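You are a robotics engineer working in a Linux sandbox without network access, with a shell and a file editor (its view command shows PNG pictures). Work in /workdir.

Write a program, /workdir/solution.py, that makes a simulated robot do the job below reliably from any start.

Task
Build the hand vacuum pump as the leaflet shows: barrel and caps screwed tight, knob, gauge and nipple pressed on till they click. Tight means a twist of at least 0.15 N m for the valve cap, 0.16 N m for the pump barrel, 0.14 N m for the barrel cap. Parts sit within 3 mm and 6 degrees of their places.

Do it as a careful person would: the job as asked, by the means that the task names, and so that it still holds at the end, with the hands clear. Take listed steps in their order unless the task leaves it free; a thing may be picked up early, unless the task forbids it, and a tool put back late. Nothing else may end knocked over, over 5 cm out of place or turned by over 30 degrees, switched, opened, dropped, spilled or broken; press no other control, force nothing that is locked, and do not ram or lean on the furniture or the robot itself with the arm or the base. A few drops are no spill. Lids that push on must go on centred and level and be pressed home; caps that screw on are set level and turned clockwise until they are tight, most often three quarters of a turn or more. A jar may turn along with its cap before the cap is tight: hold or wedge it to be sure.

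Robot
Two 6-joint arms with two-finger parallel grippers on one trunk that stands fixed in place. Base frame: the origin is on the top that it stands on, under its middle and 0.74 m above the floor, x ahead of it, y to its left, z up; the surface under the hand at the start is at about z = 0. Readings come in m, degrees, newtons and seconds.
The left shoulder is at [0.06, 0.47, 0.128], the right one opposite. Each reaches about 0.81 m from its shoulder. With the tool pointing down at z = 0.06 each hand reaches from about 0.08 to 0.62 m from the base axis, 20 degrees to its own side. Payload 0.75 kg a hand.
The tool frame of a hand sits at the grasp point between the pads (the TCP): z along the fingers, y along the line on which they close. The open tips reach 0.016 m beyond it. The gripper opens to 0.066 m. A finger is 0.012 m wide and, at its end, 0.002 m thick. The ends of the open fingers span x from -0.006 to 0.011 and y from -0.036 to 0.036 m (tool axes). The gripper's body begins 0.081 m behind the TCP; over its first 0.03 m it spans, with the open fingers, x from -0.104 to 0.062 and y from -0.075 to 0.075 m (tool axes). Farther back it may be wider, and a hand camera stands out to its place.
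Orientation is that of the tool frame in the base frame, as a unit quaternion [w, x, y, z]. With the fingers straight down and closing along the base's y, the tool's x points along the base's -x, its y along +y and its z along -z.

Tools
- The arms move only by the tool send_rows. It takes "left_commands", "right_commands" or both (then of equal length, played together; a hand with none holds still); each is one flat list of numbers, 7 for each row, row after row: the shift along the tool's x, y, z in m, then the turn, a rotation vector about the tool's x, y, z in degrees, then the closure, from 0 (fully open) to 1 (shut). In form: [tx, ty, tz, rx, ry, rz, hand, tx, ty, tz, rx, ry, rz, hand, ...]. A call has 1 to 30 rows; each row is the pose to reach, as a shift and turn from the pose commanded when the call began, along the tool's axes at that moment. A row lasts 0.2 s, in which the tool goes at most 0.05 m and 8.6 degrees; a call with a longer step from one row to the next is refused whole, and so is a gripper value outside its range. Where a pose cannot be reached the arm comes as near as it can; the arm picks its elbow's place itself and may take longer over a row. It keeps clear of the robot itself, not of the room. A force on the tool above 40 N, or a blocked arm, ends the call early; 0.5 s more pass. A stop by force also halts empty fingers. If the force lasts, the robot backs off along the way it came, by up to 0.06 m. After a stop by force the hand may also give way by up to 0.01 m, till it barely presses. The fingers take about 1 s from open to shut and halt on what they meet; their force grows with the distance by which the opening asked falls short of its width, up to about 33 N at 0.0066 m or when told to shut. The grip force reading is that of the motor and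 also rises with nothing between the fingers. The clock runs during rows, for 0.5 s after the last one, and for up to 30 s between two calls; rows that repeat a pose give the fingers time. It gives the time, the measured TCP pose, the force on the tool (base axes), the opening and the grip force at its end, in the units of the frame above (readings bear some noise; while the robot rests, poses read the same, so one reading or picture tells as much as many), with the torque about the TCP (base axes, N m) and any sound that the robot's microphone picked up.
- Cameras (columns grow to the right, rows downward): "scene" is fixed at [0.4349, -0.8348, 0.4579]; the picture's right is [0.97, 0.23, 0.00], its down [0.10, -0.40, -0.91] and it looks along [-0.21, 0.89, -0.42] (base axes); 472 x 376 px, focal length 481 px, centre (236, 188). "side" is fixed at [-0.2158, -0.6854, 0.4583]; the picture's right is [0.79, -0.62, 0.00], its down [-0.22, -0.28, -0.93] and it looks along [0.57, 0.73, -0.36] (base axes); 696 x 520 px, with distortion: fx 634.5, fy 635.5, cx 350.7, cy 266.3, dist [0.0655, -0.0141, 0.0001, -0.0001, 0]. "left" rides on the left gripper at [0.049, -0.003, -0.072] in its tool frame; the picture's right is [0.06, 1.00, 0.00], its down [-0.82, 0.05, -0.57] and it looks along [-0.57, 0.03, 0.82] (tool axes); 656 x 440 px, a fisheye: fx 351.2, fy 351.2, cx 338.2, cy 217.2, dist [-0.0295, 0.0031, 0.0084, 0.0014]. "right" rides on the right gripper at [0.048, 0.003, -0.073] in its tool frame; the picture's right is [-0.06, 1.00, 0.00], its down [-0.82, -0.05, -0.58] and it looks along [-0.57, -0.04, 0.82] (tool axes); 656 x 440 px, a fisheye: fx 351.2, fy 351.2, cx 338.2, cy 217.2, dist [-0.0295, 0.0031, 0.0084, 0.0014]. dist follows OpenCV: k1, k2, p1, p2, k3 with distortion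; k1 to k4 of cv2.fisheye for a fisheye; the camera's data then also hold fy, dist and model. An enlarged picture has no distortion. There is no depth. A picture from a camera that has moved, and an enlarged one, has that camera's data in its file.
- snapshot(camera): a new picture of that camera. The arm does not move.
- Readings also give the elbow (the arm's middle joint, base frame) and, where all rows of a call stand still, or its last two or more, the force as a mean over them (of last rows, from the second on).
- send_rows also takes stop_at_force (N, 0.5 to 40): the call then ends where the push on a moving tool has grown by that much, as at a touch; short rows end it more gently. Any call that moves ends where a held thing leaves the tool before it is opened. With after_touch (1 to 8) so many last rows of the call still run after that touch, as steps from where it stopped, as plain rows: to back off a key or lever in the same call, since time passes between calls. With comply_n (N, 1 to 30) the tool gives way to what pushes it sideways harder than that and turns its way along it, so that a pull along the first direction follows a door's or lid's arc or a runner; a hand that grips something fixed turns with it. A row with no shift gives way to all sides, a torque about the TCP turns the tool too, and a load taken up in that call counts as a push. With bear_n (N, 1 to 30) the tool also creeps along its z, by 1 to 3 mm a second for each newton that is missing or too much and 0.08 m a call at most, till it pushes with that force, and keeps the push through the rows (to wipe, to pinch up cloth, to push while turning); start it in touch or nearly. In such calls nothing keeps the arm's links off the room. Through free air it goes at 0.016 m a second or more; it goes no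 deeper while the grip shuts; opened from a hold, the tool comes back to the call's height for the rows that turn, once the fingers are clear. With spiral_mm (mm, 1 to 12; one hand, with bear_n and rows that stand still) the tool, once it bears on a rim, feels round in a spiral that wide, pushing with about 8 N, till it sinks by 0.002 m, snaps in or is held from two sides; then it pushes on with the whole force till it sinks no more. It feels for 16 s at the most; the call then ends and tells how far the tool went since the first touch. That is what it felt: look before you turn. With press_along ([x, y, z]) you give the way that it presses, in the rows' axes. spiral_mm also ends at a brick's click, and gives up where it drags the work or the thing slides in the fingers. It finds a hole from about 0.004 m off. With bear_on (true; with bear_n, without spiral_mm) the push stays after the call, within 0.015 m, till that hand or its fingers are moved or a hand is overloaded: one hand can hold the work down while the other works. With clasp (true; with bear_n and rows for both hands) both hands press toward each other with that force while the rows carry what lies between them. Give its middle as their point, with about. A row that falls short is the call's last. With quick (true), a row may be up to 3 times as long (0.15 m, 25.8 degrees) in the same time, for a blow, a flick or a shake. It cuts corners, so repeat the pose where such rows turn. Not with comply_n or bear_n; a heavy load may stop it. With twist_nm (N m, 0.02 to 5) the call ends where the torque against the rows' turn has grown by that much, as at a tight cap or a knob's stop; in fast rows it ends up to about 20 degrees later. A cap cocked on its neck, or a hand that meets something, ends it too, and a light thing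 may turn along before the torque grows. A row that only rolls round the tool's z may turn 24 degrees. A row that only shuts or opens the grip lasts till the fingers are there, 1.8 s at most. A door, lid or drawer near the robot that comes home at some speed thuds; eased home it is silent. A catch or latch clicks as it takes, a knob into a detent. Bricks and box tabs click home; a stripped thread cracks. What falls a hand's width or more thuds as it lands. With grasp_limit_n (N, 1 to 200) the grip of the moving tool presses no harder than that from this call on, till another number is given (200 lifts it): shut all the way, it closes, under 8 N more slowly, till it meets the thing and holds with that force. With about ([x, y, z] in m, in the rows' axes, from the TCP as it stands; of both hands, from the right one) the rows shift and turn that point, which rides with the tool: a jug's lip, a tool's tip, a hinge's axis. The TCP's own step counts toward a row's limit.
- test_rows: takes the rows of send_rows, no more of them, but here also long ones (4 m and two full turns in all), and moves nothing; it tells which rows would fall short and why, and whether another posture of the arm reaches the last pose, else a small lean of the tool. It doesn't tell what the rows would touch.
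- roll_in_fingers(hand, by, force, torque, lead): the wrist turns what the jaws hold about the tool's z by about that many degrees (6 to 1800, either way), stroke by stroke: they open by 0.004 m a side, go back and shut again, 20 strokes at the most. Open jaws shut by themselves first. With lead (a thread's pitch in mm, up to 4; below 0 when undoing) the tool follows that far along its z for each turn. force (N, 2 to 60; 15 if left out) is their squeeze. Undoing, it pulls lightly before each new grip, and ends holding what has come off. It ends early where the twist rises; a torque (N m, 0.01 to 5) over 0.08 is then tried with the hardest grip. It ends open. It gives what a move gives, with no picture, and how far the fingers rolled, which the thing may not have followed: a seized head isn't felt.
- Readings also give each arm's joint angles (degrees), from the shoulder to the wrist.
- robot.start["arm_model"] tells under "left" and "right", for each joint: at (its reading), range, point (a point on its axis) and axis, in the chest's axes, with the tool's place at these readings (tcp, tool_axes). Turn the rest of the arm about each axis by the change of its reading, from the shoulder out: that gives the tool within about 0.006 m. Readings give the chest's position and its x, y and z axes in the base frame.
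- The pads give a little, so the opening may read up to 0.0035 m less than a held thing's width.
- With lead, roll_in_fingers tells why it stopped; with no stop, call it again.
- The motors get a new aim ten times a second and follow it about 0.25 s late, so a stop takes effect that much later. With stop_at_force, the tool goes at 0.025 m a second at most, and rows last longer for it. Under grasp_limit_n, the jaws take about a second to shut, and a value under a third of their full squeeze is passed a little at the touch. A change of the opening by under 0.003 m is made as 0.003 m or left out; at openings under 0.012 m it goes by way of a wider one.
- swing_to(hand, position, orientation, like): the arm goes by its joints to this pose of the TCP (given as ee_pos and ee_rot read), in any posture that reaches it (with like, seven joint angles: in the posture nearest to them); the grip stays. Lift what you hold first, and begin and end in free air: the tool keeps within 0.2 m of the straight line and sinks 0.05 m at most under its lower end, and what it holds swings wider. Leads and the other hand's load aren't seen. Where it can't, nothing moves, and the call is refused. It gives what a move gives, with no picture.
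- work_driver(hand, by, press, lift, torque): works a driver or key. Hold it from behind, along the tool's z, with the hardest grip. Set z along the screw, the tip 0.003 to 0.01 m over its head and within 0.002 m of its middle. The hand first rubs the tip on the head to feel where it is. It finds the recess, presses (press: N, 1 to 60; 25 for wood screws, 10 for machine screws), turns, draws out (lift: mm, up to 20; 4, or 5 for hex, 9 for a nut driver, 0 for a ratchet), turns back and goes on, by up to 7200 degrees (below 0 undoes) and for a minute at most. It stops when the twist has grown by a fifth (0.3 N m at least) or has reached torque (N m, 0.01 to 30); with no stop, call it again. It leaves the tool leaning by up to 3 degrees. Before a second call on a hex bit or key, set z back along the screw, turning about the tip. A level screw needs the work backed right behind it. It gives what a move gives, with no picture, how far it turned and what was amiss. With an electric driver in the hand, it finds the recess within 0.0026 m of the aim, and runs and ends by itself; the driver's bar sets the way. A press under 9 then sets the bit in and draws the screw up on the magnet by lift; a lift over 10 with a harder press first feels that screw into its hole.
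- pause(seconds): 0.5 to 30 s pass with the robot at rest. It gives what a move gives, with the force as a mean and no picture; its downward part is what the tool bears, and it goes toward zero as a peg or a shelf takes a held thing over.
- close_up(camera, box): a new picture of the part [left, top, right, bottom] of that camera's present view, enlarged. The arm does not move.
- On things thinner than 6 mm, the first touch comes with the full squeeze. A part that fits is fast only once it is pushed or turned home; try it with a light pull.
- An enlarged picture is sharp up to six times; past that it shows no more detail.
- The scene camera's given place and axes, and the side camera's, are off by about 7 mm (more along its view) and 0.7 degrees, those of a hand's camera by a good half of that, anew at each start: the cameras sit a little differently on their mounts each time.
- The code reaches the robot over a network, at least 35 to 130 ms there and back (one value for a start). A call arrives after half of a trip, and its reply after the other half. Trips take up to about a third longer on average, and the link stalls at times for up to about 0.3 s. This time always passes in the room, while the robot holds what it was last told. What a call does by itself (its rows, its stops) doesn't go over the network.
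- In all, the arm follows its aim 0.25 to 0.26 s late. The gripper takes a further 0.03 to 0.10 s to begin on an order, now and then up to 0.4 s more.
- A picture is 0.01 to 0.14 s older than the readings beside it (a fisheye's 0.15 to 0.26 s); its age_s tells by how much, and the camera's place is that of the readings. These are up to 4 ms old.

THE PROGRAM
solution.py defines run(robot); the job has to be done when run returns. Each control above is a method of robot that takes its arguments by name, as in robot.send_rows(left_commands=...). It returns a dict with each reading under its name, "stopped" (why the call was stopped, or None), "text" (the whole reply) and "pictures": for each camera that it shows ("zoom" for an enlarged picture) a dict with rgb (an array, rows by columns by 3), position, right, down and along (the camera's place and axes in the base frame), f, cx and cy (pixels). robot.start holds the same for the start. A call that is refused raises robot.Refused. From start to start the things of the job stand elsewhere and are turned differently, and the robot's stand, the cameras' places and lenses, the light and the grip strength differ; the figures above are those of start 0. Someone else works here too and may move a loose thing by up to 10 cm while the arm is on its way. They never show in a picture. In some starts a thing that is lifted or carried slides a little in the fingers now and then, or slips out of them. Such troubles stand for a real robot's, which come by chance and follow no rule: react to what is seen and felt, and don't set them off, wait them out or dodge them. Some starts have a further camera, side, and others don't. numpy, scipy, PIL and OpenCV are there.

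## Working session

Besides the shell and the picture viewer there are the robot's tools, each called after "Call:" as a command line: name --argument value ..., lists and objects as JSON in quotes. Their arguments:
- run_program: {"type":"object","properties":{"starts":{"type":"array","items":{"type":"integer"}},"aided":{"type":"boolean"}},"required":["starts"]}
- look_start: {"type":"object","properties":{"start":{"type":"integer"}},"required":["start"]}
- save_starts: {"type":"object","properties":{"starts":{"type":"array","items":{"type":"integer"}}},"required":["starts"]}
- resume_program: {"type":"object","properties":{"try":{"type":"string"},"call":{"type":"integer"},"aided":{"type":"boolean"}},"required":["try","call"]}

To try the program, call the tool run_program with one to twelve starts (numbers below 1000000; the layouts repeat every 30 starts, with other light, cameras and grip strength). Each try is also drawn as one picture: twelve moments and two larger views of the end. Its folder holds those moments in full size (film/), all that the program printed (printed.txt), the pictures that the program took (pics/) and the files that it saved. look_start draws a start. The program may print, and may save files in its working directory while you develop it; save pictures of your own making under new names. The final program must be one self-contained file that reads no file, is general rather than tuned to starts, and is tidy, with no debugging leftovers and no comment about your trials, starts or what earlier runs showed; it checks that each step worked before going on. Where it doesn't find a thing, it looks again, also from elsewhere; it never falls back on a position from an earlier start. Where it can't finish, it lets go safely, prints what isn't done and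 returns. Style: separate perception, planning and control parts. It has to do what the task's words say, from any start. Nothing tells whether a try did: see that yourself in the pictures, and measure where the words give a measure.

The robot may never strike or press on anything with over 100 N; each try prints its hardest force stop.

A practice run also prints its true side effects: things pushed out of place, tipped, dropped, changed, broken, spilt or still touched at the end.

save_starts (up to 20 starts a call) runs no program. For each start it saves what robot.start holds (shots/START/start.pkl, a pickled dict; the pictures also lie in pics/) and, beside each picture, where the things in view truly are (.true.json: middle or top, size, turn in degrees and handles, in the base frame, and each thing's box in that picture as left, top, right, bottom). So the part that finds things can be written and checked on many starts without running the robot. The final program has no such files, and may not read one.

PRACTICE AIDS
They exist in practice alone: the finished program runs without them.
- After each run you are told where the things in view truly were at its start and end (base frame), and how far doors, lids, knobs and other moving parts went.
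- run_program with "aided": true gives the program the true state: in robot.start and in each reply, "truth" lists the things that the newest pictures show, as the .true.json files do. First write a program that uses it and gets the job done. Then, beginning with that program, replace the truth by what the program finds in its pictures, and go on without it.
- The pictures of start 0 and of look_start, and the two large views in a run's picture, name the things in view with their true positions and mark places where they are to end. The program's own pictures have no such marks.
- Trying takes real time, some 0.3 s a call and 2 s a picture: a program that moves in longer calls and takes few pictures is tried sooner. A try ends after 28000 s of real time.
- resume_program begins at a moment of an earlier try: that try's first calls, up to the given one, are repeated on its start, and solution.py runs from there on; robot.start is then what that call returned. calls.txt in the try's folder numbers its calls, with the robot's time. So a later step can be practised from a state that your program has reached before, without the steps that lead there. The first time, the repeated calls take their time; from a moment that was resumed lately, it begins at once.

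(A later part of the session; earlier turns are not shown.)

```bash
cd /workdir; cat src/d_perception.py
```

```text
# ======================================================================================
# Perception
# ======================================================================================

# Ranges of tint (green to purple), warmth (blue to orange) and brightness.
COLOURS = {
    "green": ((-1, -0.06), (-0.2, 0.13), (0, 255)),
    "red": ((0.15, 1), (0.1, 1), (0, 255)),
    "blue": ((-0.04, 1), (-1, -0.07), (0, 255)),
    "brass": ((-0.25, -0.03), (0.27, 1), (0, 255)),
    "orange": ((0.03, 0.15), (0.33, 1), (0, 255)),
    "cream": ((-0.07, 0), (0, 0.18), (70, 255)),
    "steel": ((-0.03, 0.03), (-0.04, 0.22), (55, 255)),
    "coil": ((-0.03, 0.03), (-0.04, 0.15), (40, 210)),
    "white": ((-0.03, 0.02), (-0.05, 0.1), (120, 255)),
    "black": ((-0.04, 0.04), (-0.05, 0.15), (0, 105)),
}
VIVID = {"green", "red", "blue", "brass"}


def likeness(colour, rgb):
    """How much picture values look like a named colour, from 0 to 1."""
    red, green, blue = np.moveaxis(rgb, -1, 0)
    total = red + green + blue
    traits = (red - 2 * green + blue) / (total + 24), (red - blue) / (total + 24), total / 3
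    result = 1
    for trait, (least, most), fade in zip(traits, COLOURS[colour], (0.05, 0.07, 40)):
        result = result * ramp(np.minimum(trait - least, most - trait), -fade, 0)
    if colour == "black":       # its gloss dimly mirrors any hue
        result = np.maximum(result, ramp(total / 3, 40, 25))
    return result


def sample(image, pixels):
    values = cv2.remap(image, pixels.reshape(-1, pixels.shape[-2], 2).astype(np.float32), None, cv2.INTER_LINEAR)
    return values.reshape(pixels.shape[:-1] + image.shape[2:])


class View:
    """A picture of a hand's camera.  The calibration gives it the poses of its tool and its camera."""

    def __init__(self, picture, side, joints, read_tool, opening):
        self.rgb = picture["rgb"].astype(np.float32)
        self.side, self.joints, self.opening = side, joints, opening
        axes = orthonormal(np.array([picture["right"], picture["down"], picture["along"]]).T)
        self.mount = inv(read_tool) @ pose(picture["position"], axes)
        self.focus = np.array([picture["f"], picture.get("fy", picture["f"])])
        self.centre = np.array([picture["cx"], picture["cy"]]) - 0.5
        self.size = np.array(self.rgb.shape[1::-1])
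        self.fisheye = np.r_[1, picture["dist"]] if picture.get("model") == "fisheye" else None
        self.tool = self.camera = None

    @property
    def eye(self):
        return self.camera[:3, 3]

    def pixels(self, points):
        local = apply(inv(self.camera), points)
        if self.fisheye is None:
            return local[..., :2] / np.maximum(local[..., 2:], 1e-4) * self.focus + self.centre
        aside = np.maximum(norm(local[..., :2], axis=-1, keepdims=True), 1e-9)
        angle = np.minimum(np.arctan2(aside, local[..., 2:]), 1.4)
        return local[..., :2] / aside * angle * np.polyval(self.fisheye[::-1], angle ** 2) * self.focus + self.centre

    def shows(self, points, blockers=()):
        """Which points are in the picture and behind neither the fingers nor one of the blockers."""
        pixels, back = self.pixels(points), inv(self.tool)
        shown = ((pixels > 3) & (pixels < self.size - 4)).all(-1)
        shown[shown] = ~hand_hides(apply(back, points[shown]), apply(back, self.eye), self.opening)
        for blocker in blockers:
            shown[shown] = ~blocker.hides(points[shown], self.eye)
        return shown

    def crossings(self, marks):
        """The pixels of outline points, and the outward ways across the outline in the picture."""
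        pixels = self.pixels(marks.points)
        across = unit(self.pixels(marks.points + 1e-4 * marks.along) - pixels)[:, ::-1] * [1, -1]
        outward = self.pixels(marks.points + 1e-4 * marks.outward) - pixels
        return pixels, across * np.where((outward * across).sum(1, keepdims=True) < 0, -1, 1)

    def grain(self, blur=0.7):
        """The edges' doubled directions in the picture, of length 1 where they are clear."""
        light = np.log(cv2.GaussianBlur(self.rgb, (0, 0), blur) + 20)
        dx, dy = cv2.Sobel(light, -1, 1, 0) / 8, cv2.Sobel(light, -1, 0, 1) / 8
        xx, xy, yy = (cv2.GaussianBlur(product.sum(2), (0, 0), blur) for product in (dx * dx, dx * dy, dy * dy))
        return np.stack([xx - yy, 2 * xy], -1) / (xx + yy + (0.021 / blur) ** 2)[..., None]

    def edges_across(self, pixels, across, colours, reach):
        """The offsets and strengths of the edges within reach of each point, on its way across."""
        grain = max(1.0, reach / 10)
        offsets = np.arange(-np.ceil(reach / grain) - 3, np.ceil(reach / grain) + 3.1, 0.5) * grain
        path = pixels[:, None] + offsets[:, None] * across[:, None]
        aside = (across[:, ::-1] * [grain, -grain])[:, None]
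        rgb = sum(sample(self.rgb, path + k * aside) for k in (-1, 0, 1)) / 3
        light = (rgb / 255) ** 2.2
        change = norm(light[:, 7:-3] - light[:, 3:-7], axis=2)
        before, peak, after = change[:, :-2], change[:, 1:-1], change[:, 2:]
        inside, outside = rgb[:, 2:-10], rgb[:, 10:-2]
        contrast = norm(rgb[:, 8:-4] - rgb[:, 4:-8], axis=2)
        strength = contrast / (contrast + 8 + 0.1 * (inside + outside).mean(2))
        for colour in () if self.fisheye is None else VIVID.intersection(colours):
            own = colours == colour
            strength[own] *= likeness(colour, inside[own]) * (1 - 0.9 * likeness(colour, outside[own]))
        is_edge = (peak >= before) & (peak > after)
        refined = grain / 4 * (before - after) / np.minimum(before - 2 * peak + after, -1e-9)
        return offsets[6:-6] + refined * is_edge, strength ** 2 * is_edge


@dataclass
class Fit:
    pose: np.ndarray
    information: np.ndarray     # about small motions in the fitted thing's own frame
    support: float              # the share of its visible outline that has an edge under it
    length: int                 # the number of outline points in view


def fit_outline(view, thing, guess, prior, reaches, blockers=(), start=None):
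    """Moves a thing from a guessed pose, or from a better start, till its outline lies on the picture's edges.
    The prior is the guess's covariance; the edges are sought within ever shorter reaches (mm)."""
    fitted, stiffness = guess if start is None else start, inv(prior)
    for reach in np.array(reaches) * MM:
        marks = thing.outline(apply(inv(fitted), view.eye))
        marks = marks[view.shows(apply(fitted, marks.points), blockers)].thinned(600)
        if len(marks) < 12:
            return Fit(guess, stiffness, 0.0, 0)
        placed = marks.moved(fitted)
        pixels, across = view.crossings(placed)
        slopes = np.stack([((view.pixels(placed.points + 1e-5 * axis) - pixels) * across).sum(1) / 1e-5
                           for axis in fitted[:3, :3].T], 1)
        slopes = np.hstack([slopes, np.cross(marks.points, slopes)])
        reach = max(2.5, reach * view.focus[0] / np.median(norm(placed.points - view.eye, axis=1)))
        offsets, strengths = view.edges_across(pixels, across, marks.colour, reach)
        so_far, change = motion_vector(inv(guess) @ fitted), np.zeros(6)
        for spread in np.geomspace(reach / 2, reach / 4, 5):
            weights = strengths * np.exp(-0.5 * ((offsets - (slopes @ change)[:, None]) / spread) ** 2)
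            total = weights.sum(1)
            wanted, trust = (weights * offsets).sum(1) / (total + 1e-9), total / (total + 0.05)
            weighted = slopes.T * trust / (2 * spread) ** 2
            information = weighted @ slopes + stiffness
            change = np.linalg.solve(information, weighted @ wanted - stiffness @ so_far)
        fitted = fitted @ motion(change)
    trace('fit', view=view, pixels=view.pixels(apply(fitted, marks.points)), trust=trust, colour=marks.colour)  #DEV
    return Fit(fitted, information, trust.mean(), len(marks))


def with_windings(outline, spots):
    """An outline, together with as many points on a coil's windings."""
    return Marks.join([outline, spots[spots.colour == "coil"].thinned(len(outline))])


def expected_grain(view, marks):
    """The doubled directions of the edges at these points.  A coil's are faint, so they count for more."""
    x, y = view.crossings(marks)[1].T
    return np.array([x * x - y * y, 2 * x * y]) * np.where(marks.colour == "coil", 1.1, 1)


def resemblance(view, body, blockers=()):
    """How well the picture's edges and colours match those of a body, from 0 to 1."""
    outline, spots = (marks[view.shows(marks.points, blockers)]
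                      for marks in (body.outline(view.eye), body.spots(view.eye)))
    if len(outline) < 12 or not len(spots):
        return 0.0
    outline = with_windings(outline, spots)
    blur = max(0.7, 0.22 * MM * view.focus[0] / norm(body.middle - view.eye))
    grain = sample(view.grain(blur), view.pixels(outline.points)[None])[0]
    edges = (grain * expected_grain(view, outline).T).sum(1).mean()
    rgb = sample(view.rgb, view.pixels(spots.points)[None])[0]
    colours = sum(likeness(name, rgb[spots.colour == name]).sum() for name in set(spots.colour)) / len(spots)
    trace('resemblance', edges=edges, colours=colours)  #DEV
    return edges * min(1, colours / 0.55)


def spread_of(shifts, turns):
    """A covariance from spreads in mm and in degrees."""
    return np.diag(np.r_[np.broadcast_to(shifts, 3) * MM, np.broadcast_to(turns, 3) * DEG] ** 2)


class Ground:
    """A view, carried onto a level plane under its camera."""
    TILE = 48 * MM
    SHIFTS = np.stack(np.meshgrid(*[np.arange(-TILE / 2, TILE / 2, 1.5 * MM)] * 2), -1).reshape(-1, 2)

    def __init__(self, view, height, cell):
        self.view, self.height, self.cell = view, height, cell
        reach = max(0.3, 1.5 * (view.eye[2] - height))
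        self.origin = view.eye[:2] - reach
        steps = np.arange(0, 2 * reach, cell)
        x, y = np.meshgrid(self.origin[0] + steps, self.origin[1] + steps)
        self.points = np.stack([x, y, np.full_like(x, height)], -1)
        self.pixels = view.pixels(self.points)
        every = max(1, round(4 * MM / cell))
        shown = view.shows(self.points[::every, ::every]).astype(np.float32)
        self.shown = cv2.resize(shown, x.shape, interpolation=cv2.INTER_NEAREST)
        self.rgb, self.colours = sample(view.rgb, self.pixels), {}

    def colour(self, name):
        if name not in self.colours:
            self.colours[name] = likeness(name, self.rgb) * self.shown
        return self.colours[name]

    def grain(self):
        """The view's grain and, as a third layer, what is shown."""
        return np.dstack([sample(self.view.grain(), self.pixels), np.ones_like(self.shown)]) * self.shown[..., None]

    def tiles(self):
        """The middles of the squares of the worktop that the camera sees steeply enough."""
        every, eye = round(self.TILE / self.cell), self.view.eye
        shown = cv2.blur(self.shown, (every, every))[::every, ::every] > 0.1
        return [middle for middle in self.points[::every, ::every][shown]
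                if 0.02 < middle[0] < 0.62 and abs(middle[1]) < 0.6 and norm(middle[:2] - eye[:2]) < 1.15 * eye[2]]

    def cells(self, points):
        """The cells behind points, for each level shift of theirs."""
        eye = self.view.eye
        scale = ((eye[2] - self.height) / (eye[2] - points[:, 2]))[:, None, None]
        return ((points[:, None, :2] - eye[:2] + self.SHIFTS) * scale + eye[:2] - self.origin) / self.cell

    def best_near(self, shape, place):
        """The score and the body that the picture best shows, shifted level from a place."""
        eye = apply(inv(place), self.view.eye)
        slant, remoteness = np.arccos(eye[2] / norm(eye)) / (4 * DEG), np.log(norm(eye)) / 0.1
        outline, spots = appearance(shape, round(slant), round(remoteness))
        facing = place @ pose(axes=rotation(UP * np.arctan2(eye[1], eye[0])))
        outline, spots = outline.moved(facing), spots.moved(facing)
        grain, expected = sample(self.grain, self.cells(outline.points)), expected_grain(self.view, outline)
        shown = grain[..., 2].mean(0)
        edges = (expected[0] @ grain[..., 0] + expected[1] @ grain[..., 1]) / len(outline)
        cells = self.cells(spots.points)
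        colours = sum(sample(self.colour(name), cells[spots.colour == name]).sum(0)
                      for name in set(spots.colour)) / len(spots)
        scores = edges * np.minimum(1, colours / (shown + 1e-6) / 0.7) / np.maximum(shown, 0.85) * (shown > 0.6)
        return scores.max(), Body(shape, pose([*self.SHIFTS[scores.argmax()], 0]) @ place)

    def search(self, shape, places):
        """The bodies that the picture may show near these places, with their scores, the likeliest first."""
        found = [self.best_near(shape, place) for place in places]
        return sorted([entry for entry in found if entry[0] > 0.38], key=lambda entry: -entry[0])


@functools.cache
def appearance(shape, slant, remoteness):
    """A few outline points and spots of a body, at a slant in steps of 4 degrees and a distance in steps of 10 %."""
    eye = np.exp(0.1 * remoteness) * np.array([np.sin(slant * 4 * DEG), 0, np.cos(slant * 4 * DEG)])
    spots = shape.spots(eye).thinned(24)
    return with_windings(shape.outline(eye).thinned(56), spots), spots


def search_stray(ground, part, scene):
    """The likeliest few bodies for a part that may stand, lie or lean on the table or on anything else."""
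    shape, tiles, chosen = part.shape, ground.tiles(), []
    tiles += [(x, y, PLATE[2]) for x, y, _ in tiles if clearance(np.array([[[x, y, 0]]]), scene.plate())[0] < 30 * MM]
    stances = [(0, 0), (0, np.pi), *((azimuth, part.lying) for azimuth in np.arange(0, 360, 15) * DEG)]
    places = [shape.resting(tile, *stance) for tile in tiles for stance in stances]
    places += [pose((x, y, top)) for x, y, _, top in (body.pillar for body in scene.bodies()) if top < 0.12]
    for _, body in ground.search(shape, places):
        if len(chosen) < 5 and not scene.is_taken(body) and not any(
                norm(body.middle - other.middle) < 15 * MM and abs(body.axis @ other.axis) > 0.85 for other in chosen):
            chosen.append(body)
    for body in chosen:
        axes = [body.pose[:3, :3] @ leaning(*lean)[:, 2]
                for lean in itertools.product(np.arange(0, 360, 45) * DEG, np.array([10, 20, 32, 45]) * DEG)]
        leaners = [raised(other.pose, body.lowest - other.lowest) for other in map(body.turned_to, axes)]
        found = ground.search(shape, leaners) + [(ground.best_near(shape, body.pose)[0] + 0.05, body)]
        yield max(found, key=lambda entry: entry[0])[1]


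def plausible_pose(body, view):
    """The pose of a body that was measured in a view: plumb if nearly so, and no farther off than the table."""
    body, sight = body.turned_to(body.axis), view.eye - body.middle
    return pose(sight * max(0, -body.lowest) / sight[2]) @ body.pose


def search_foot(view):
    """Rough poses of the foot, by its green plate and its two rings, the likelier one first."""
    ground = Ground(view, PLATE[2], 4 * MM)
    green, rings = ground.colour("green"), ground.colour("red") - ground.colour("blue")
    x, y = np.meshgrid(*[np.arange(-33, 34) * ground.cell] * 2)
    best = []
    for yaw in np.arange(0, 360, 5) * DEG:
        local = np.stack([x, y, 0 * x], -1) @ rotation(UP * yaw)
        beyond = (abs(local) - PLATE)[..., :2].max(-1)
        on_in, on_out = (norm(local - site, axis=-1) < Foot.RING for site, _ in Foot.RINGS)
        plate, border = (beyond < 0) & ~on_in & ~on_out, (beyond > 0) & (beyond < 16 * MM)
        score = (cv2.filter2D(green, -1, 1.5 * plate - border, borderType=cv2.BORDER_CONSTANT)
                 - cv2.filter2D(ground.shown, -1, 0.5 * plate, borderType=cv2.BORDER_CONSTANT)
                 + cv2.filter2D(rings, -1, 3.0 * on_in - 3.0 * on_out, borderType=cv2.BORDER_CONSTANT))
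        cell = np.unravel_index(score.argmax(), score.shape)
        best.append((score[cell] / plate.sum(), yaw, ground.points[cell] * [1, 1, 0]))
    score, yaw, position = max(best, key=lambda entry: entry[0])
    note('search_foot', view.side, round(float(score), 2), position, yaw / DEG)  #DEV
    return [pose(position, rotation(UP * angle)) for angle in (yaw, yaw + np.pi)] if score > 0.3 else []


def fit_foot(view, scene, blockers):
    """The best fit of the foot, or None.  Unless it shows clearly where it is expected, it is sought all over."""
    guesses = [scene.calibration.foot] if scene.calibration.knows_foot else []
    prior, reaches = 4 * scene.calibration.doubt(view) + spread_of(2, 0.3), (20, 12, 8, 4, 2, 1, 0.5)
    fits = [fit_outline(view, scene.foot, guess, prior, reaches[2:], blockers) for guess in guesses]
    support = fits[0].support if fits else 0
    if support < 0.5:
        prior = prior + spread_of((20, 20, 0), (0, 0, 10))
        others = [fit_outline(view, scene.foot, guess, prior, reaches, blockers)
                  for guess in guesses + search_foot(view)]
        note('foot weak', [(round(float(f.support), 2), f.length) for f in fits + others])  #DEV
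        fits += [fit for fit in others if fit.support > support + 0.06]
    good = [fit for fit in fits if fit.support > 0.34 and fit.length > 150]
    return max(good, key=lambda fit: fit.support, default=None)


class Calibration:
    """A Kalman filter over each arm's joint offsets, each camera's place on its hand, and the foot's pose."""
    JOINTS = {"left": slice(0, 6), "right": slice(12, 18)}
    MOUNT = {"left": slice(6, 12), "right": slice(18, 24)}
    FOOT = slice(24, 27)
    ARM_SPREAD = np.r_[np.array([0.7, 0.7, 0.9, 2.2, 2.2, 2.2]) * DEG, [3.5 * MM] * 3, [0.35 * DEG] * 3]

    def __init__(self, chains):
        self.chains = chains
        self.state, self.covariance = np.zeros(27), np.diag(np.r_[self.ARM_SPREAD, self.ARM_SPREAD, 1, 1, 1] ** 2)

    def offsets(self, side):
        return self.state[self.JOINTS[side]]

    @property
    def foot(self):
        x, y, yaw = self.state[self.FOOT]
        return pose((x, y, 0), rotation(UP * yaw))

    @property
    def knows_foot(self):
        return self.covariance[self.FOOT, self.FOOT][0, 0] < 0.1

    def place(self, view):
        view.tool = self.chains[view.side].forward(view.joints + self.offsets(view.side))[0]
        view.camera = view.tool @ motion(self.state[self.MOUNT[view.side]]) @ view.mount
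        return view

    def loosen_foot(self, shift, turn):
        self.covariance[self.FOOT, self.FOOT] += np.diag([shift, shift, turn]) ** 2

    def loosen_arm(self, side):
        entries = np.r_[self.JOINTS[side], self.MOUNT[side]]
        self.covariance[entries, entries] += self.ARM_SPREAD ** 2

    def sensitivity(self, view):
        """How the foot seems to move, in its own frame, with each error of the state."""
        tool, jacobian = self.chains[view.side].forward(view.joints + self.offsets(view.side))
        back, result = inv(self.foot), np.zeros((6, len(self.state)))
        result[:, self.JOINTS[view.side]] = -adjoint(back @ pose(tool[:3, 3])) @ jacobian
        result[:, self.MOUNT[view.side]] = -adjoint(back @ tool)
        result[np.ix_([0, 1, 5], range(24, 27))] = back[:3, :3]
        return result

    def doubt(self, view):
        """The covariance of where the foot will appear in this view."""
        sensitivity = self.sensitivity(view)
        return sensitivity @ self.covariance @ sensitivity.T

    def update(self, view, fit):
        """Takes in a fit of the foot.  One that is far from what was expected tells that the foot has moved,
        or, if it is off the table's plane, that the arm's calibration is wrong."""
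        seen, noise = inv(view.camera) @ fit.pose, inv(fit.information) + spread_of(0.3, 0.17)
        miss = motion_vector(inv(self.foot) @ fit.pose)

        def surprise(entries):
            return miss[entries] @ np.linalg.solve((self.doubt(view) + noise)[entries, entries], miss[entries])

        note('foot', view.side, 'support %.2f n %d' % (fit.support, fit.length), 'miss', miss[:3] / MM, miss[3:] / DEG, 'surprise %.0f %.0f' % (surprise(slice(6)), surprise(slice(2, 5))))  #DEV
        if surprise(slice(2, 5)) > 90:
            self.loosen_arm(view.side)
        if surprise(slice(6)) > 50:
            self.loosen_foot(2 * norm(miss[:2]), 2 * abs(miss[5]))
            self.state[self.FOOT] += [*(fit.pose - self.foot)[:2, 3], miss[5]]
        for joints in self.JOINTS.values():
            self.covariance[joints, joints] += np.eye(6) * (0.02 * DEG) ** 2
        before = self.state.copy()
        for _ in range(4):
            sensitivity = self.sensitivity(view)
            miss = motion_vector(inv(self.foot) @ self.place(view).camera @ seen)
            gain = self.covariance @ sensitivity.T @ inv(self.doubt(view) + noise)
            self.state = before + gain @ (miss + sensitivity @ (self.state - before))
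        self.covariance = self.covariance - gain @ sensitivity @ self.covariance
        self.place(view)


@dataclass(eq=False)
class Item(Body):
    """A loose part where it was last known to be, if anywhere; it is lost while it may be elsewhere."""
    part: Part
    lost: bool = False


@dataclass
class Surroundings:
    pillars: np.ndarray         # upright cylinders to keep clear of, as rows of x, y, radius and top
    front: float                # the x that the hands had better stay short of; the leaflet's stand rises beyond it

    def beyond_front(self, points):
        """How far points are beyond the front, which leans back as the leaflet does."""
        return points[..., 0] - 0.7 * points[..., 2] - self.front

    def behind_leaflet(self, points):
        return (self.beyond_front(points) > 50 * MM) & (points[..., 1] > -0.08)


class Scene:
    """What is known to be on the table."""
    FIXTURES = [(-0.02, 0, 0.06, 1), *((0.06, y, radius, top) for y in (-0.47, 0.47)
                                       for radius, top in ((0.11, 0.03), (0.07, 0.2)))]

    def __init__(self, calibration):
        self.calibration, self.foot = calibration, Foot()
        self.items = [Item(step.part.shape, None, step.part, lost=True) for step in STEPS]
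        self.stands = []        # level places where parts stood at first
        self.front = 0.44

    def site(self, step, height, azimuth=0.0):
        """The pose of a part at a step's site."""
        return pose(apply(self.calibration.foot, step.site + UP * height), rotation(UP * azimuth))

    def found(self, part=None):
        return [item for item in self.items if part in (None, item.part) and not item.lost]

    def lost(self, part=None):
        return [item for item in self.items if part in (None, item.part) and item.lost]

    def unsure(self):
        """The lost items whose last place is known."""
        return [item for item in self.lost() if item.pose is not None]

    def bodies(self, item=None, step=None):
        """All round things in known places, except an item and what stands at a step's site."""
        built = [Body(body.shape, self.calibration.foot @ body.pose)
                 for body in self.foot.bodies + self.foot.loose_bodies
                 if self.calibration.knows_foot and (not step or norm(body.pose[:2, 3] - step.site[:2]) > MM)]
        return [other for other in self.found() if other is not item] + built

    def plate(self):
        """The foot's plate as pillars."""
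        return [(*apply(self.calibration.foot, [x, y, 0])[:2], radius, PLATE[2])
                for x, y, radius in Foot.DISCS if self.calibration.knows_foot]

    def surroundings(self, item=None, step=None):
        pillars = [body.pillar for body in self.bodies(item, step) + self.unsure()]
        return Surroundings(np.array(self.FIXTURES + self.plate() + pillars), self.front)

    def is_taken(self, body):
        """Whether something else is where this body's middle would be."""
        pillars = self.plate() + [other.pillar for other in self.bodies()]
        return (clearance(body.middle[None, None], pillars)[0] < 4 * MM
                or self.surroundings().behind_leaflet(body.middle))

    def lacks(self, part, body):
        """Whether such a part is missing and could stand there."""
        return bool(self.lost(part)) and self.air_under(body) > -TRAY_RIM

    def add(self, part, body):
        item = self.lost(part)[0]
        item.pose, item.lost = body.pose, False

    def take_stock(self, sightings):
        """Fills the gaps with the best of some doubtful sightings, and notes where the parts stand."""
        for _, part, body in sorted(sightings, key=lambda sighting: -sighting[0]):
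            if self.lacks(part, body):
                self.add(part, body)
        if len(self.found()) < len(self.items) / 2:
            raise Trouble("the parts weren't found")
        self.front = sorted(item.middle[0] for item in self.found())[-2] + 0.03
        for item in self.found():
            if self.surroundings().behind_leaflet(item.middle):
                item.pose, item.lost = None, True
        self.stands = [item.pose[:3, 3] for item in self.found()]

    def air_under(self, body):
        """How far a body is over the trays' rims and over whatever stands under it."""
        x, y, radius, _ = body.pillar
        pillars = self.surroundings().pillars
        under = norm(pillars[:, :2] - (x, y), axis=1) < pillars[:, 2] + radius
        return body.lowest - pillars[under, 3].max(initial=TRAY_RIM)

    def drop(self, part, place):
        """Takes in a part that has left the fingers: it is lost, somewhere near what lies under it."""
        fall = max(0, self.air_under(Body(part.shape, place)))
        self.items.append(Item(part.shape, raised(place, -fall), part, lost=True))
        return self.items[-1]

    def doubt_near(self, body):
        """A body has fallen, and may have knocked the parts near it away."""
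        for item in self.found():
            item.lost = norm((item.middle - body.middle)[:2]) < 0.15

    def fitted(self, step):
        """The body that sits unfastened at a step's site, if any.  A part lost right there is taken to sit there."""
        for item in self.unsure():
            if item.part is step.part and norm((item.pose - self.site(step, 0))[:2, 3]) < 25 * MM:
                self.items.remove(item)
                height = np.clip(item.lowest, step.rest, step.clear)
                self.foot.loose_bodies.append(Body(item.shape, pose(step.site + UP * height)))
                break
        return next((body for body in self.foot.loose_bodies if body.shape is step.part.shape), None)

    def unfit(self, step, place=None):
        """The part at a step's site is loose again: in a known place, or else lost."""
        body = self.fitted(step)
        self.foot.loose_bodies.remove(body)
        self.items.append(Item(body.shape, self.calibration.foot @ body.pose if place is None else place,
                               step.part, lost=place is None))

    def settle(self, step):
        """The part at a step's site is home."""
        body = self.fitted(step)
        body.pose[2, 3] = step.home
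        if step.fastening != "set":
            self.foot.loose_bodies.remove(body)
            self.foot.bodies.append(body)
```

```bash
cd /workdir; cat src/e_planning.py
```

```text
# ======================================================================================
# Planning
# ======================================================================================

TURNS = np.arange(-160, 161, 10) * DEG      # of the hand's azimuth from the arm's bearing
PITCHES = np.array([0, 8, 15, 22, 30, 38, 45, -15, -25, -35]) * DEG
WAYS = list(itertools.product(SIDES, PITCHES))
LEANS = np.linspace(-45, 40, 11) * DEG      # the pitches with which fallen parts are handled
AROUND = np.arange(0, 360, 18) * DEG


def hand_poses(positions, azimuths, pitches):
    axes = hand_axes(np.ravel(azimuths), pitches)
    positions = np.reshape(positions, (-1, 3))
    poses = np.tile(np.eye(4), (max(len(axes), len(positions)), 1, 1))
    poses[:, :3, :3], poses[:, :3, 3] = axes, positions
    return poses


def grip_poses(part, bottom, azimuths, pitch):
    """Tool poses that grip an upright part whose bottom is at this point."""
    middle = bottom + UP * (part.grip_height + fingertip_drop(pitch))
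    return backed(hand_poses(middle, azimuths, pitch), PAD)


def fallen_grips(item, along, azimuths, pitch, depth):
    """Tool poses that grip a fallen item so far along its axis, with the fingertips at most so deep under that."""
    x, y, z = apply(item.pose, UP * along)
    tips = max(z - depth, item.lowest + 3.5 * MM)
    return backed(hand_poses((x, y, tips + fingertip_drop(pitch)), azimuths, pitch), PAD)


def held_pose(tool, item):
    """How an item sits in fingers that shut on it at this tool pose: midway, and along their pads or square to them."""
    local = Body(item.shape, inv(tool) @ item.pose)
    axes = hand_axes(0, np.arctan2(-local.axis[0], -local.axis[2])).T
    if abs(local.axis[1]) > 0.7:
        axes = leaning(np.sign(local.axis[1]) * np.pi / 2, np.pi / 2)
    return pose(local.middle * [1, 0, 1] - axes[:, 2] * item.shape.height / 2, axes)


def way_out(part, pitch):
    """How far the open hand backs away from a grip till its fingertips are over the part."""
    return (part.shape.height - part.grip_height) / np.cos(pitch)


def spread_over(tools, points):
    """Points of the tool frame in the base frame, for each of several tool poses."""
    return points @ np.swapaxes(tools[:, :3, :3], 1, 2) + tools[:, None, :3, 3]


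def headroom(points, pillars, margins):
    """For each set of points, how far it stays above the trays' rims and the pillars that it passes within a margin."""
    room = points[..., 2].min(1) - TRAY_RIM
    for x, y, radius, top in pillars:
        over = np.hypot(points[..., 0] - x, points[..., 1] - y) < radius + margins[:, None]
        room = np.minimum(room, np.where(over, points[..., 2] - top, np.inf).min(1))
    return room


def trespass(chain, tools, points, surroundings):
    """How far the hand or the elbow goes to where the leaflet's stand or a wall may be."""
    return np.maximum.reduce([surroundings.beyond_front(points).max(1),
                              points[..., 0].max(1) - 0.66, abs(points[..., 1]).max(1) - 0.575,
                              chain.elbow_swing(tools) - 0.06, np.zeros(len(tools))])


def strain(chain, tools, opening, surroundings):
    """A cost for each tool pose, which rises near the joints' limits and near things; infinite if it can't be taken."""
    cost, leeway = np.full(len(tools), np.inf), chain.leeway(tools)
    able = leeway > 0
    if able.any():
        tools = tools[able]
        points = spread_over(tools, hand_points(opening))
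        room = np.minimum(clearance(points, surroundings.pillars),
                          clearance(chain.forearm_points(tools), surroundings.pillars + [0, 0, 0.035, 0]) + 0.01)
        over_rims = points[:, hand_points(opening)[:, 2] < -40 * MM, 2].min(1) - TRAY_RIM
        collides = (room < 3 * MM) | (points[..., 2].min(1) < MM) | surroundings.behind_leaflet(points).any(1)
        cost[able] = (0.6 * ramp(leeway[able], 12 * DEG, 0) ** 2 + 3 * ramp(room, 20 * MM, 0) ** 2
                      + 3 * ramp(over_rims, 10 * MM, 0) ** 2
                      + (trespass(chain, tools, points, surroundings) / (20 * MM)) ** 2 + np.where(collides, np.inf, 0))
    return cost


def share_in_view(view, tools, points):
    """For each tool pose, the share of the points that the camera of this view would show."""
    local = (points - tools[:, None, :3, 3]) @ tools[:, :3, :3]
    return view.shows(apply(view.tool, local)).mean(1)


def rate_handling(chain, part, grips, pitch, lift, surroundings):
    """What it costs to come to each of the grips, to leave it and to lift the part."""
    away = way_out(part, pitch) + 30 * MM
    stations = [grips, backed(grips, away / 2), backed(grips, away),
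                raised(grips, lift), backed(raised(grips, lift), 30 * MM)]
    return strain(chain, np.concatenate(stations), part.opening, surroundings).reshape(len(stations), -1).max(0)


def rate_grips(chain, part, bottom, pitch, lift, surroundings):
    """Grips on an upright part from all sides, and their costs."""
    grips = grip_poses(part, bottom, chain.bearing(bottom) + TURNS, pitch)
    return grips, rate_handling(chain, part, grips, pitch, lift, surroundings) + 0.05 * TURNS ** 2


def rate_standing(chain, part, bottom, pitch, surroundings):
    """The cost and the azimuth of the best grip on a part that stands free."""
    grips, costs = rate_grips(chain, part, bottom, pitch, 25 * MM, surroundings)
    return costs.min(), azimuth_of(grips[costs.argmin()])


def rate_fitting(chain, lens, step, pitch, scene, item):
    """The cost and the azimuth of the best grip at a step's site, where the camera should see much of the foot."""
    lift = step.clear - step.rest + 8 * MM
    grips, costs = rate_grips(chain, step.part, scene.site(step, step.rest)[:3, 3], pitch, lift,
                              scene.surroundings(item, step))
    shares = share_in_view(lens, raised(grips, lift), apply(scene.calibration.foot, Foot.SPREAD))
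    costs += 1.5 * (1 - shares) ** 2 + 2 * (shares < 0.15) + (pitch / (35 * DEG)) ** 2
    return costs.min(), azimuth_of(grips[costs.argmin()])


@dataclass
class Screwing:
    """Clockwise strokes from the first azimuth down to the last; the hand comes and goes at the entry."""
    cost: float
    way: tuple
    first: float
    last: float
    entry: float


@dataclass
class Transfer:
    """An arm takes a part, or its ends, with a grip.  It fits it at an azimuth, or else releases it in a pose."""
    cost: float
    way: tuple
    part: Part
    grip: np.ndarray
    azimuth: float = None
    release: np.ndarray = None


class Planner:
    """Chooses a way, which is an arm and a pitch of its hand, for each action; ways that failed are shunned."""

    def __init__(self, scene, lenses):
        self.scene, self.lenses, self.chains = scene, lenses, scene.calibration.chains
        self.begin()

    def begin(self):
        """Forgets what was tried for the step before."""
        self.failures, self.way, self.layings = collections.Counter(), None, 0

    def choose(self, plans, task):
        best = min(plans, key=lambda plan: plan.cost + self.failures[plan.way], default=None)
        if best is None or best.cost == np.inf:
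            raise Trouble(f"no arm can {task}")
        self.way = best.way
        return best

    def shun_last_way(self):
        self.failures[self.way] += 1
        self.way = None

    def free_stands(self, part, item=None):
        pillars = self.scene.surroundings(item).pillars
        return [stand for stand in self.scene.stands
                if clearance(stand[None, None], pillars)[0] > part.shape.radius + 15 * MM]

    def fittings(self, step, item=None):
        return {(side, pitch): rate_fitting(self.chains[side], self.lenses[side], step, pitch, self.scene, item)
                for side, pitch in WAYS}

    def transfer(self, step, item):
        """The next move of an upright part toward its site.  If no arm gets it there well, it goes to a stand."""
        part, surroundings, detour = item.part, self.scene.surroundings(item), 1.5

        def standing_at(bottom):
            return {(side, pitch): rate_standing(self.chains[side], part, bottom, pitch, surroundings)
                    for side, pitch in WAYS}

        def cost(way, takes, gives):
            return takes[way][0] + gives[way][0] + 0.4 * way[1] ** 2

        takes, fits = standing_at(item.pose[:3, 3]), self.fittings(step, item)
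        grips = {way: grip_poses(part, item.pose[:3, 3], takes[way][1], way[1])[0] for way in WAYS}
        plans = [Transfer(cost(way, takes, fits), way, part, grips[way], azimuth=fits[way][1]) for way in WAYS]
        if min(plan.cost for plan in plans) > min(fits.values())[0] + detour:
            for stand in self.free_stands(part, item):
                there = standing_at(stand)
                onward = min(cost(way, there, fits) for way in WAYS) + detour
                plans += [Transfer(cost(way, takes, there) + onward, way, part, grips[way],
                                   release=pose(stand, leaning(there[way][1], 0))) for way in WAYS]
        return self.choose(plans, f"bring the {part.name} to its place")

    def release(self, side, load, rests, surroundings):
        """The cost and the pose with which a load is best let go, so that it settles in one of the rests.
        Each is a stand, a tilt and the further costs for leaning toward the azimuths around."""
        options, pitches = [(np.inf, None)], np.linspace(LEANS[0], LEANS[-1], 35)
        tilts = np.arccos(np.clip((hand_axes(0, pitches) @ load.axis)[:, 2], -1, 1))
        for stand, tilt, onward in rests:
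            miss, pitch = min(zip(abs(tilts - tilt) + 0.01 * abs(pitches), pitches))
            if miss < 18 * DEG:
                body = Body(load.shape, pose(axes=hand_axes(0, pitch)) @ load.pose)
                grounded = pose(-body.middle * [1, 1, 0] - UP * body.lowest) @ body.pose
                poses = np.array([pose(stand, leaning(azimuth - body.azimuth, 0)) @ grounded for azimuth in AROUND])
                tools = poses @ inv(load.pose)
                short = max(0, stand[2] + 3.5 * MM + fingertip_drop(pitch) - apply(tools[0], UP * PAD)[2])
                costs = rate_handling(self.chains[side], load.part, raised(tools, short), pitch, 25 * MM, surroundings)
                costs += onward + (miss / (13 * DEG)) ** 2 + (short / (8 * MM)) ** 2
                options.append((costs.min(), poses[costs.argmin()]))
        return min(options, key=lambda option: option[0])

    def rests(self, part, item=None):
        """Where a part may be put: upright, or lying so that a second move can stand it up.
        Laying it costs more each time, so that the moves don't go round in a circle."""
        surroundings, stands = self.scene.surroundings(item), self.free_stands(part, item)
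        upright, onward = [(stand, 0, 0) for stand in stands], []
        if not stands:
            return []
        lying = [Item(part.shape, part.shape.resting(stand, azimuth, part.lying), part)
                 for stand in stands for azimuth in AROUND]
        for side, (turn, pitch) in itertools.product(SIDES, ((0, LEANS[0]), (0, LEANS[1]), (np.pi, LEANS[-1]))):
            grips = [fallen_grips(body, part.waists[0], body.azimuth + turn, pitch, 9 * MM)[0] for body in lying]
            load = replace(lying[0], pose=held_pose(grips[0], lying[0]))
            onward.append(rate_handling(self.chains[side], part, np.array(grips), pitch, 25 * MM, surroundings)
                          + self.release(side, load, upright, surroundings)[0])
        onward = 2 * (1 + self.layings) + np.min(onward, axis=0).reshape(len(stands), -1)
        return upright + [(stand, tilt, costs) for stand, costs in zip(stands, onward)
                          for tilt in {part.lying, max(part.lying, 90 * DEG)}]

    def takes(self, item):
        """The ways to take a fallen item: by its waist, or by its ends if it is short; with less play if cramped."""
        part, surroundings = item.part, self.scene.surroundings(item)
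        azimuths = AROUND if item.axis[2] < -0.99 else item.azimuth + np.array([0, np.pi])
        holds = [(part, along, azimuths, depth, (9 - depth / MM) / 10 + 0.5 * rank)
                 for rank, along in enumerate(part.waists) for depth in np.array([9, 5, 1.5]) * MM]
        if abs(item.axis[2]) < 0.6 and part.shape.height < 50 * MM:
            holds.append((part.ends, part.shape.height / 2, azimuths + np.pi / 2, 9 * MM, 0.5))
        holds += [(replace(hold, play=7 * MM), *others, extra + 2) for hold, *others, extra in holds]
        for (hold, along, azimuths, depth, extra), side, pitch in itertools.product(holds, SIDES, LEANS):
            grips = fallen_grips(item, along, azimuths, pitch, depth)
            costs = rate_handling(self.chains[side], hold, grips, pitch, 25 * MM, surroundings)
            costs += extra + 0.2 * pitch ** 2
            yield from (Transfer(costs[k], (side, pitch), hold, grips[k]) for k in costs.argsort()[:2])

    def righting(self, item):
        """The next move of a fallen item toward standing upright, by a change of the hand's pitch."""
        rests, surroundings, plans = self.rests(item.part, item), self.scene.surroundings(item), []
        for take in sorted(self.takes(item), key=lambda take: take.cost)[:150]:
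            if take.cost < min([plan.cost + self.failures[plan.way] for plan in plans], default=np.inf):
                load = replace(item, pose=held_pose(take.grip, item))
                cost, release = self.release(take.way[0], load, rests, surroundings)
                plans.append(replace(take, cost=take.cost + cost, release=release))
        best = self.choose(plans, f"stand the {item.part.name} up")
        self.layings += tilt_of(best.release) > 30 * DEG
        return best

    def putting_back(self, side, load):
        _, release = self.release(side, load, self.rests(load.part), self.scene.surroundings())
        if release is None:
            raise Trouble(f"there is no room to put the {load.part.name} down")
        return release

    def pressing(self, step):
        """How shut fingers best press on a part at its site."""
        plans = [Transfer(cost, way, step.part.top, None, azimuth)
                 for way, (cost, azimuth) in self.fittings(replace(step, part=step.part.top)).items()]
        return self.choose(plans, f"press on the {step.part.name}")

    def screwing(self, step):
        bottom, surroundings, plans = self.scene.site(step, step.rest)[:3, 3], self.scene.surroundings(step=step), []
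        for side, pitch in itertools.product(SIDES, PITCHES[:4]):
            chain = self.chains[side]
            grips, entries = rate_grips(chain, step.part, bottom, pitch, 0, surroundings)
            costs = strain(chain, grips, step.part.opening, surroundings)
            for first, last in itertools.combinations(range(len(TURNS))[::-1], 2):
                entry = last + entries[last:first + 1].argmin()
                cost = costs[last:first + 1].max() + entries[entry] + 3 / (TURNS[first] - TURNS[last]) + 4 * pitch
                plans.append(Screwing(cost, (side, pitch), *chain.bearing(bottom) + TURNS[[first, last, entry]]))
        return self.choose(plans, f"turn the {step.part.name}")


def plan_route(chain, start, goal, points, surroundings, step=30 * MM):
    """Poses from start to goal: up, over what is in the way, and down, on the best of several detours."""
    ends = np.array([[*tool[:3, 3], wrapped(azimuth_of(tool) - chain.bearing(tool[:3, 3])), pitch_of(tool)]
                     for tool in (start, goal)])
    difference = ends[1] - ends[0]
    routes = []
    for detour in itertools.product((0, -0.05, 0.05, -0.11, 0.11, -0.2, 0.2), repeat=2):
        length = norm(difference[:3]) + 1.5 * norm(detour)
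        shares = np.linspace(0, 1, int(max(length / step, norm(difference[3:]) / (6 * DEG))) + 3)
        bulge = np.sin(np.pi * shares)
        path = ends[0] + shares[:, None] * difference
        path[:, :2] += bulge[:, None] * detour
        tools = hand_poses(path[:, :3], path[:, 3] + chain.bearing(path[:, :3]), path[:, 4])
        margins = 3 * MM + 15 * MM * np.minimum(1, 3 * bulge)
        needed = np.maximum(0, margins - headroom(spread_over(tools, points), surroundings.pillars, margins))
        rise = np.maximum.reduce([needed, np.r_[needed[1:], 0], np.r_[0, needed[:-1]]])
        rise = np.minimum(np.maximum.accumulate(rise), np.maximum.accumulate(rise[::-1])[::-1])
        tools[:, 2, 3] += rise
        shortfall = max(0, min(0, chain.leeway(start)) - chain.leeway(tools).min())
        beyond = trespass(chain, tools, spread_over(tools, points), surroundings)
        fault = 10 * shortfall + 20 * (beyond.max() - beyond[[0, -1]].max())
        routes.append((length + 2 * rise.max() + fault, shortfall, tools))
        if len(routes) == 1 and not fault and rise.max() < 0.05:
            break
    _, shortfall, tools = min(routes, key=lambda route: route[0])
    if shortfall > 8 * DEG:
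        raise Trouble("no way for the arm was found")
    return [*tools[0 if tools[0, 2, 3] > start[2, 3] + MM else 1:-1], tools[-1], goal]


def plan_lookout(chain, lens, points, turns, pitch, heights, surroundings):
    """A pose that shows the points well, turned from the arm's bearing by one of the turns; or None."""
    middle = points.mean(0)
    way = heading(chain.bearing(middle))
    positions = np.array([middle * [1, 1, 0] + way * ahead + np.cross(UP, way) * aside + UP * height
                          for ahead in np.arange(-0.28, 0.15, 0.035) for aside in np.arange(-0.175, 0.18, 0.035)
                          for height in heights])
    tools = np.vstack([hand_poses(positions, chain.bearing(positions) + turn, pitch) for turn in turns])
    shares = share_in_view(lens, tools, points)
    tools, shares = tools[shares > 0.6], shares[shares > 0.6]
    if not len(tools):
        return None
    widened = replace(surroundings, pillars=surroundings.pillars + [0, 0, 0.01, 0.02])
    costs = strain(chain, tools, FULL_OPENING, widened) - shares + 1.5 * norm(tools[:, :3, 3] - middle, axis=1)
    return tools[costs.argmin()] if costs.min() < 0.5 else None
```

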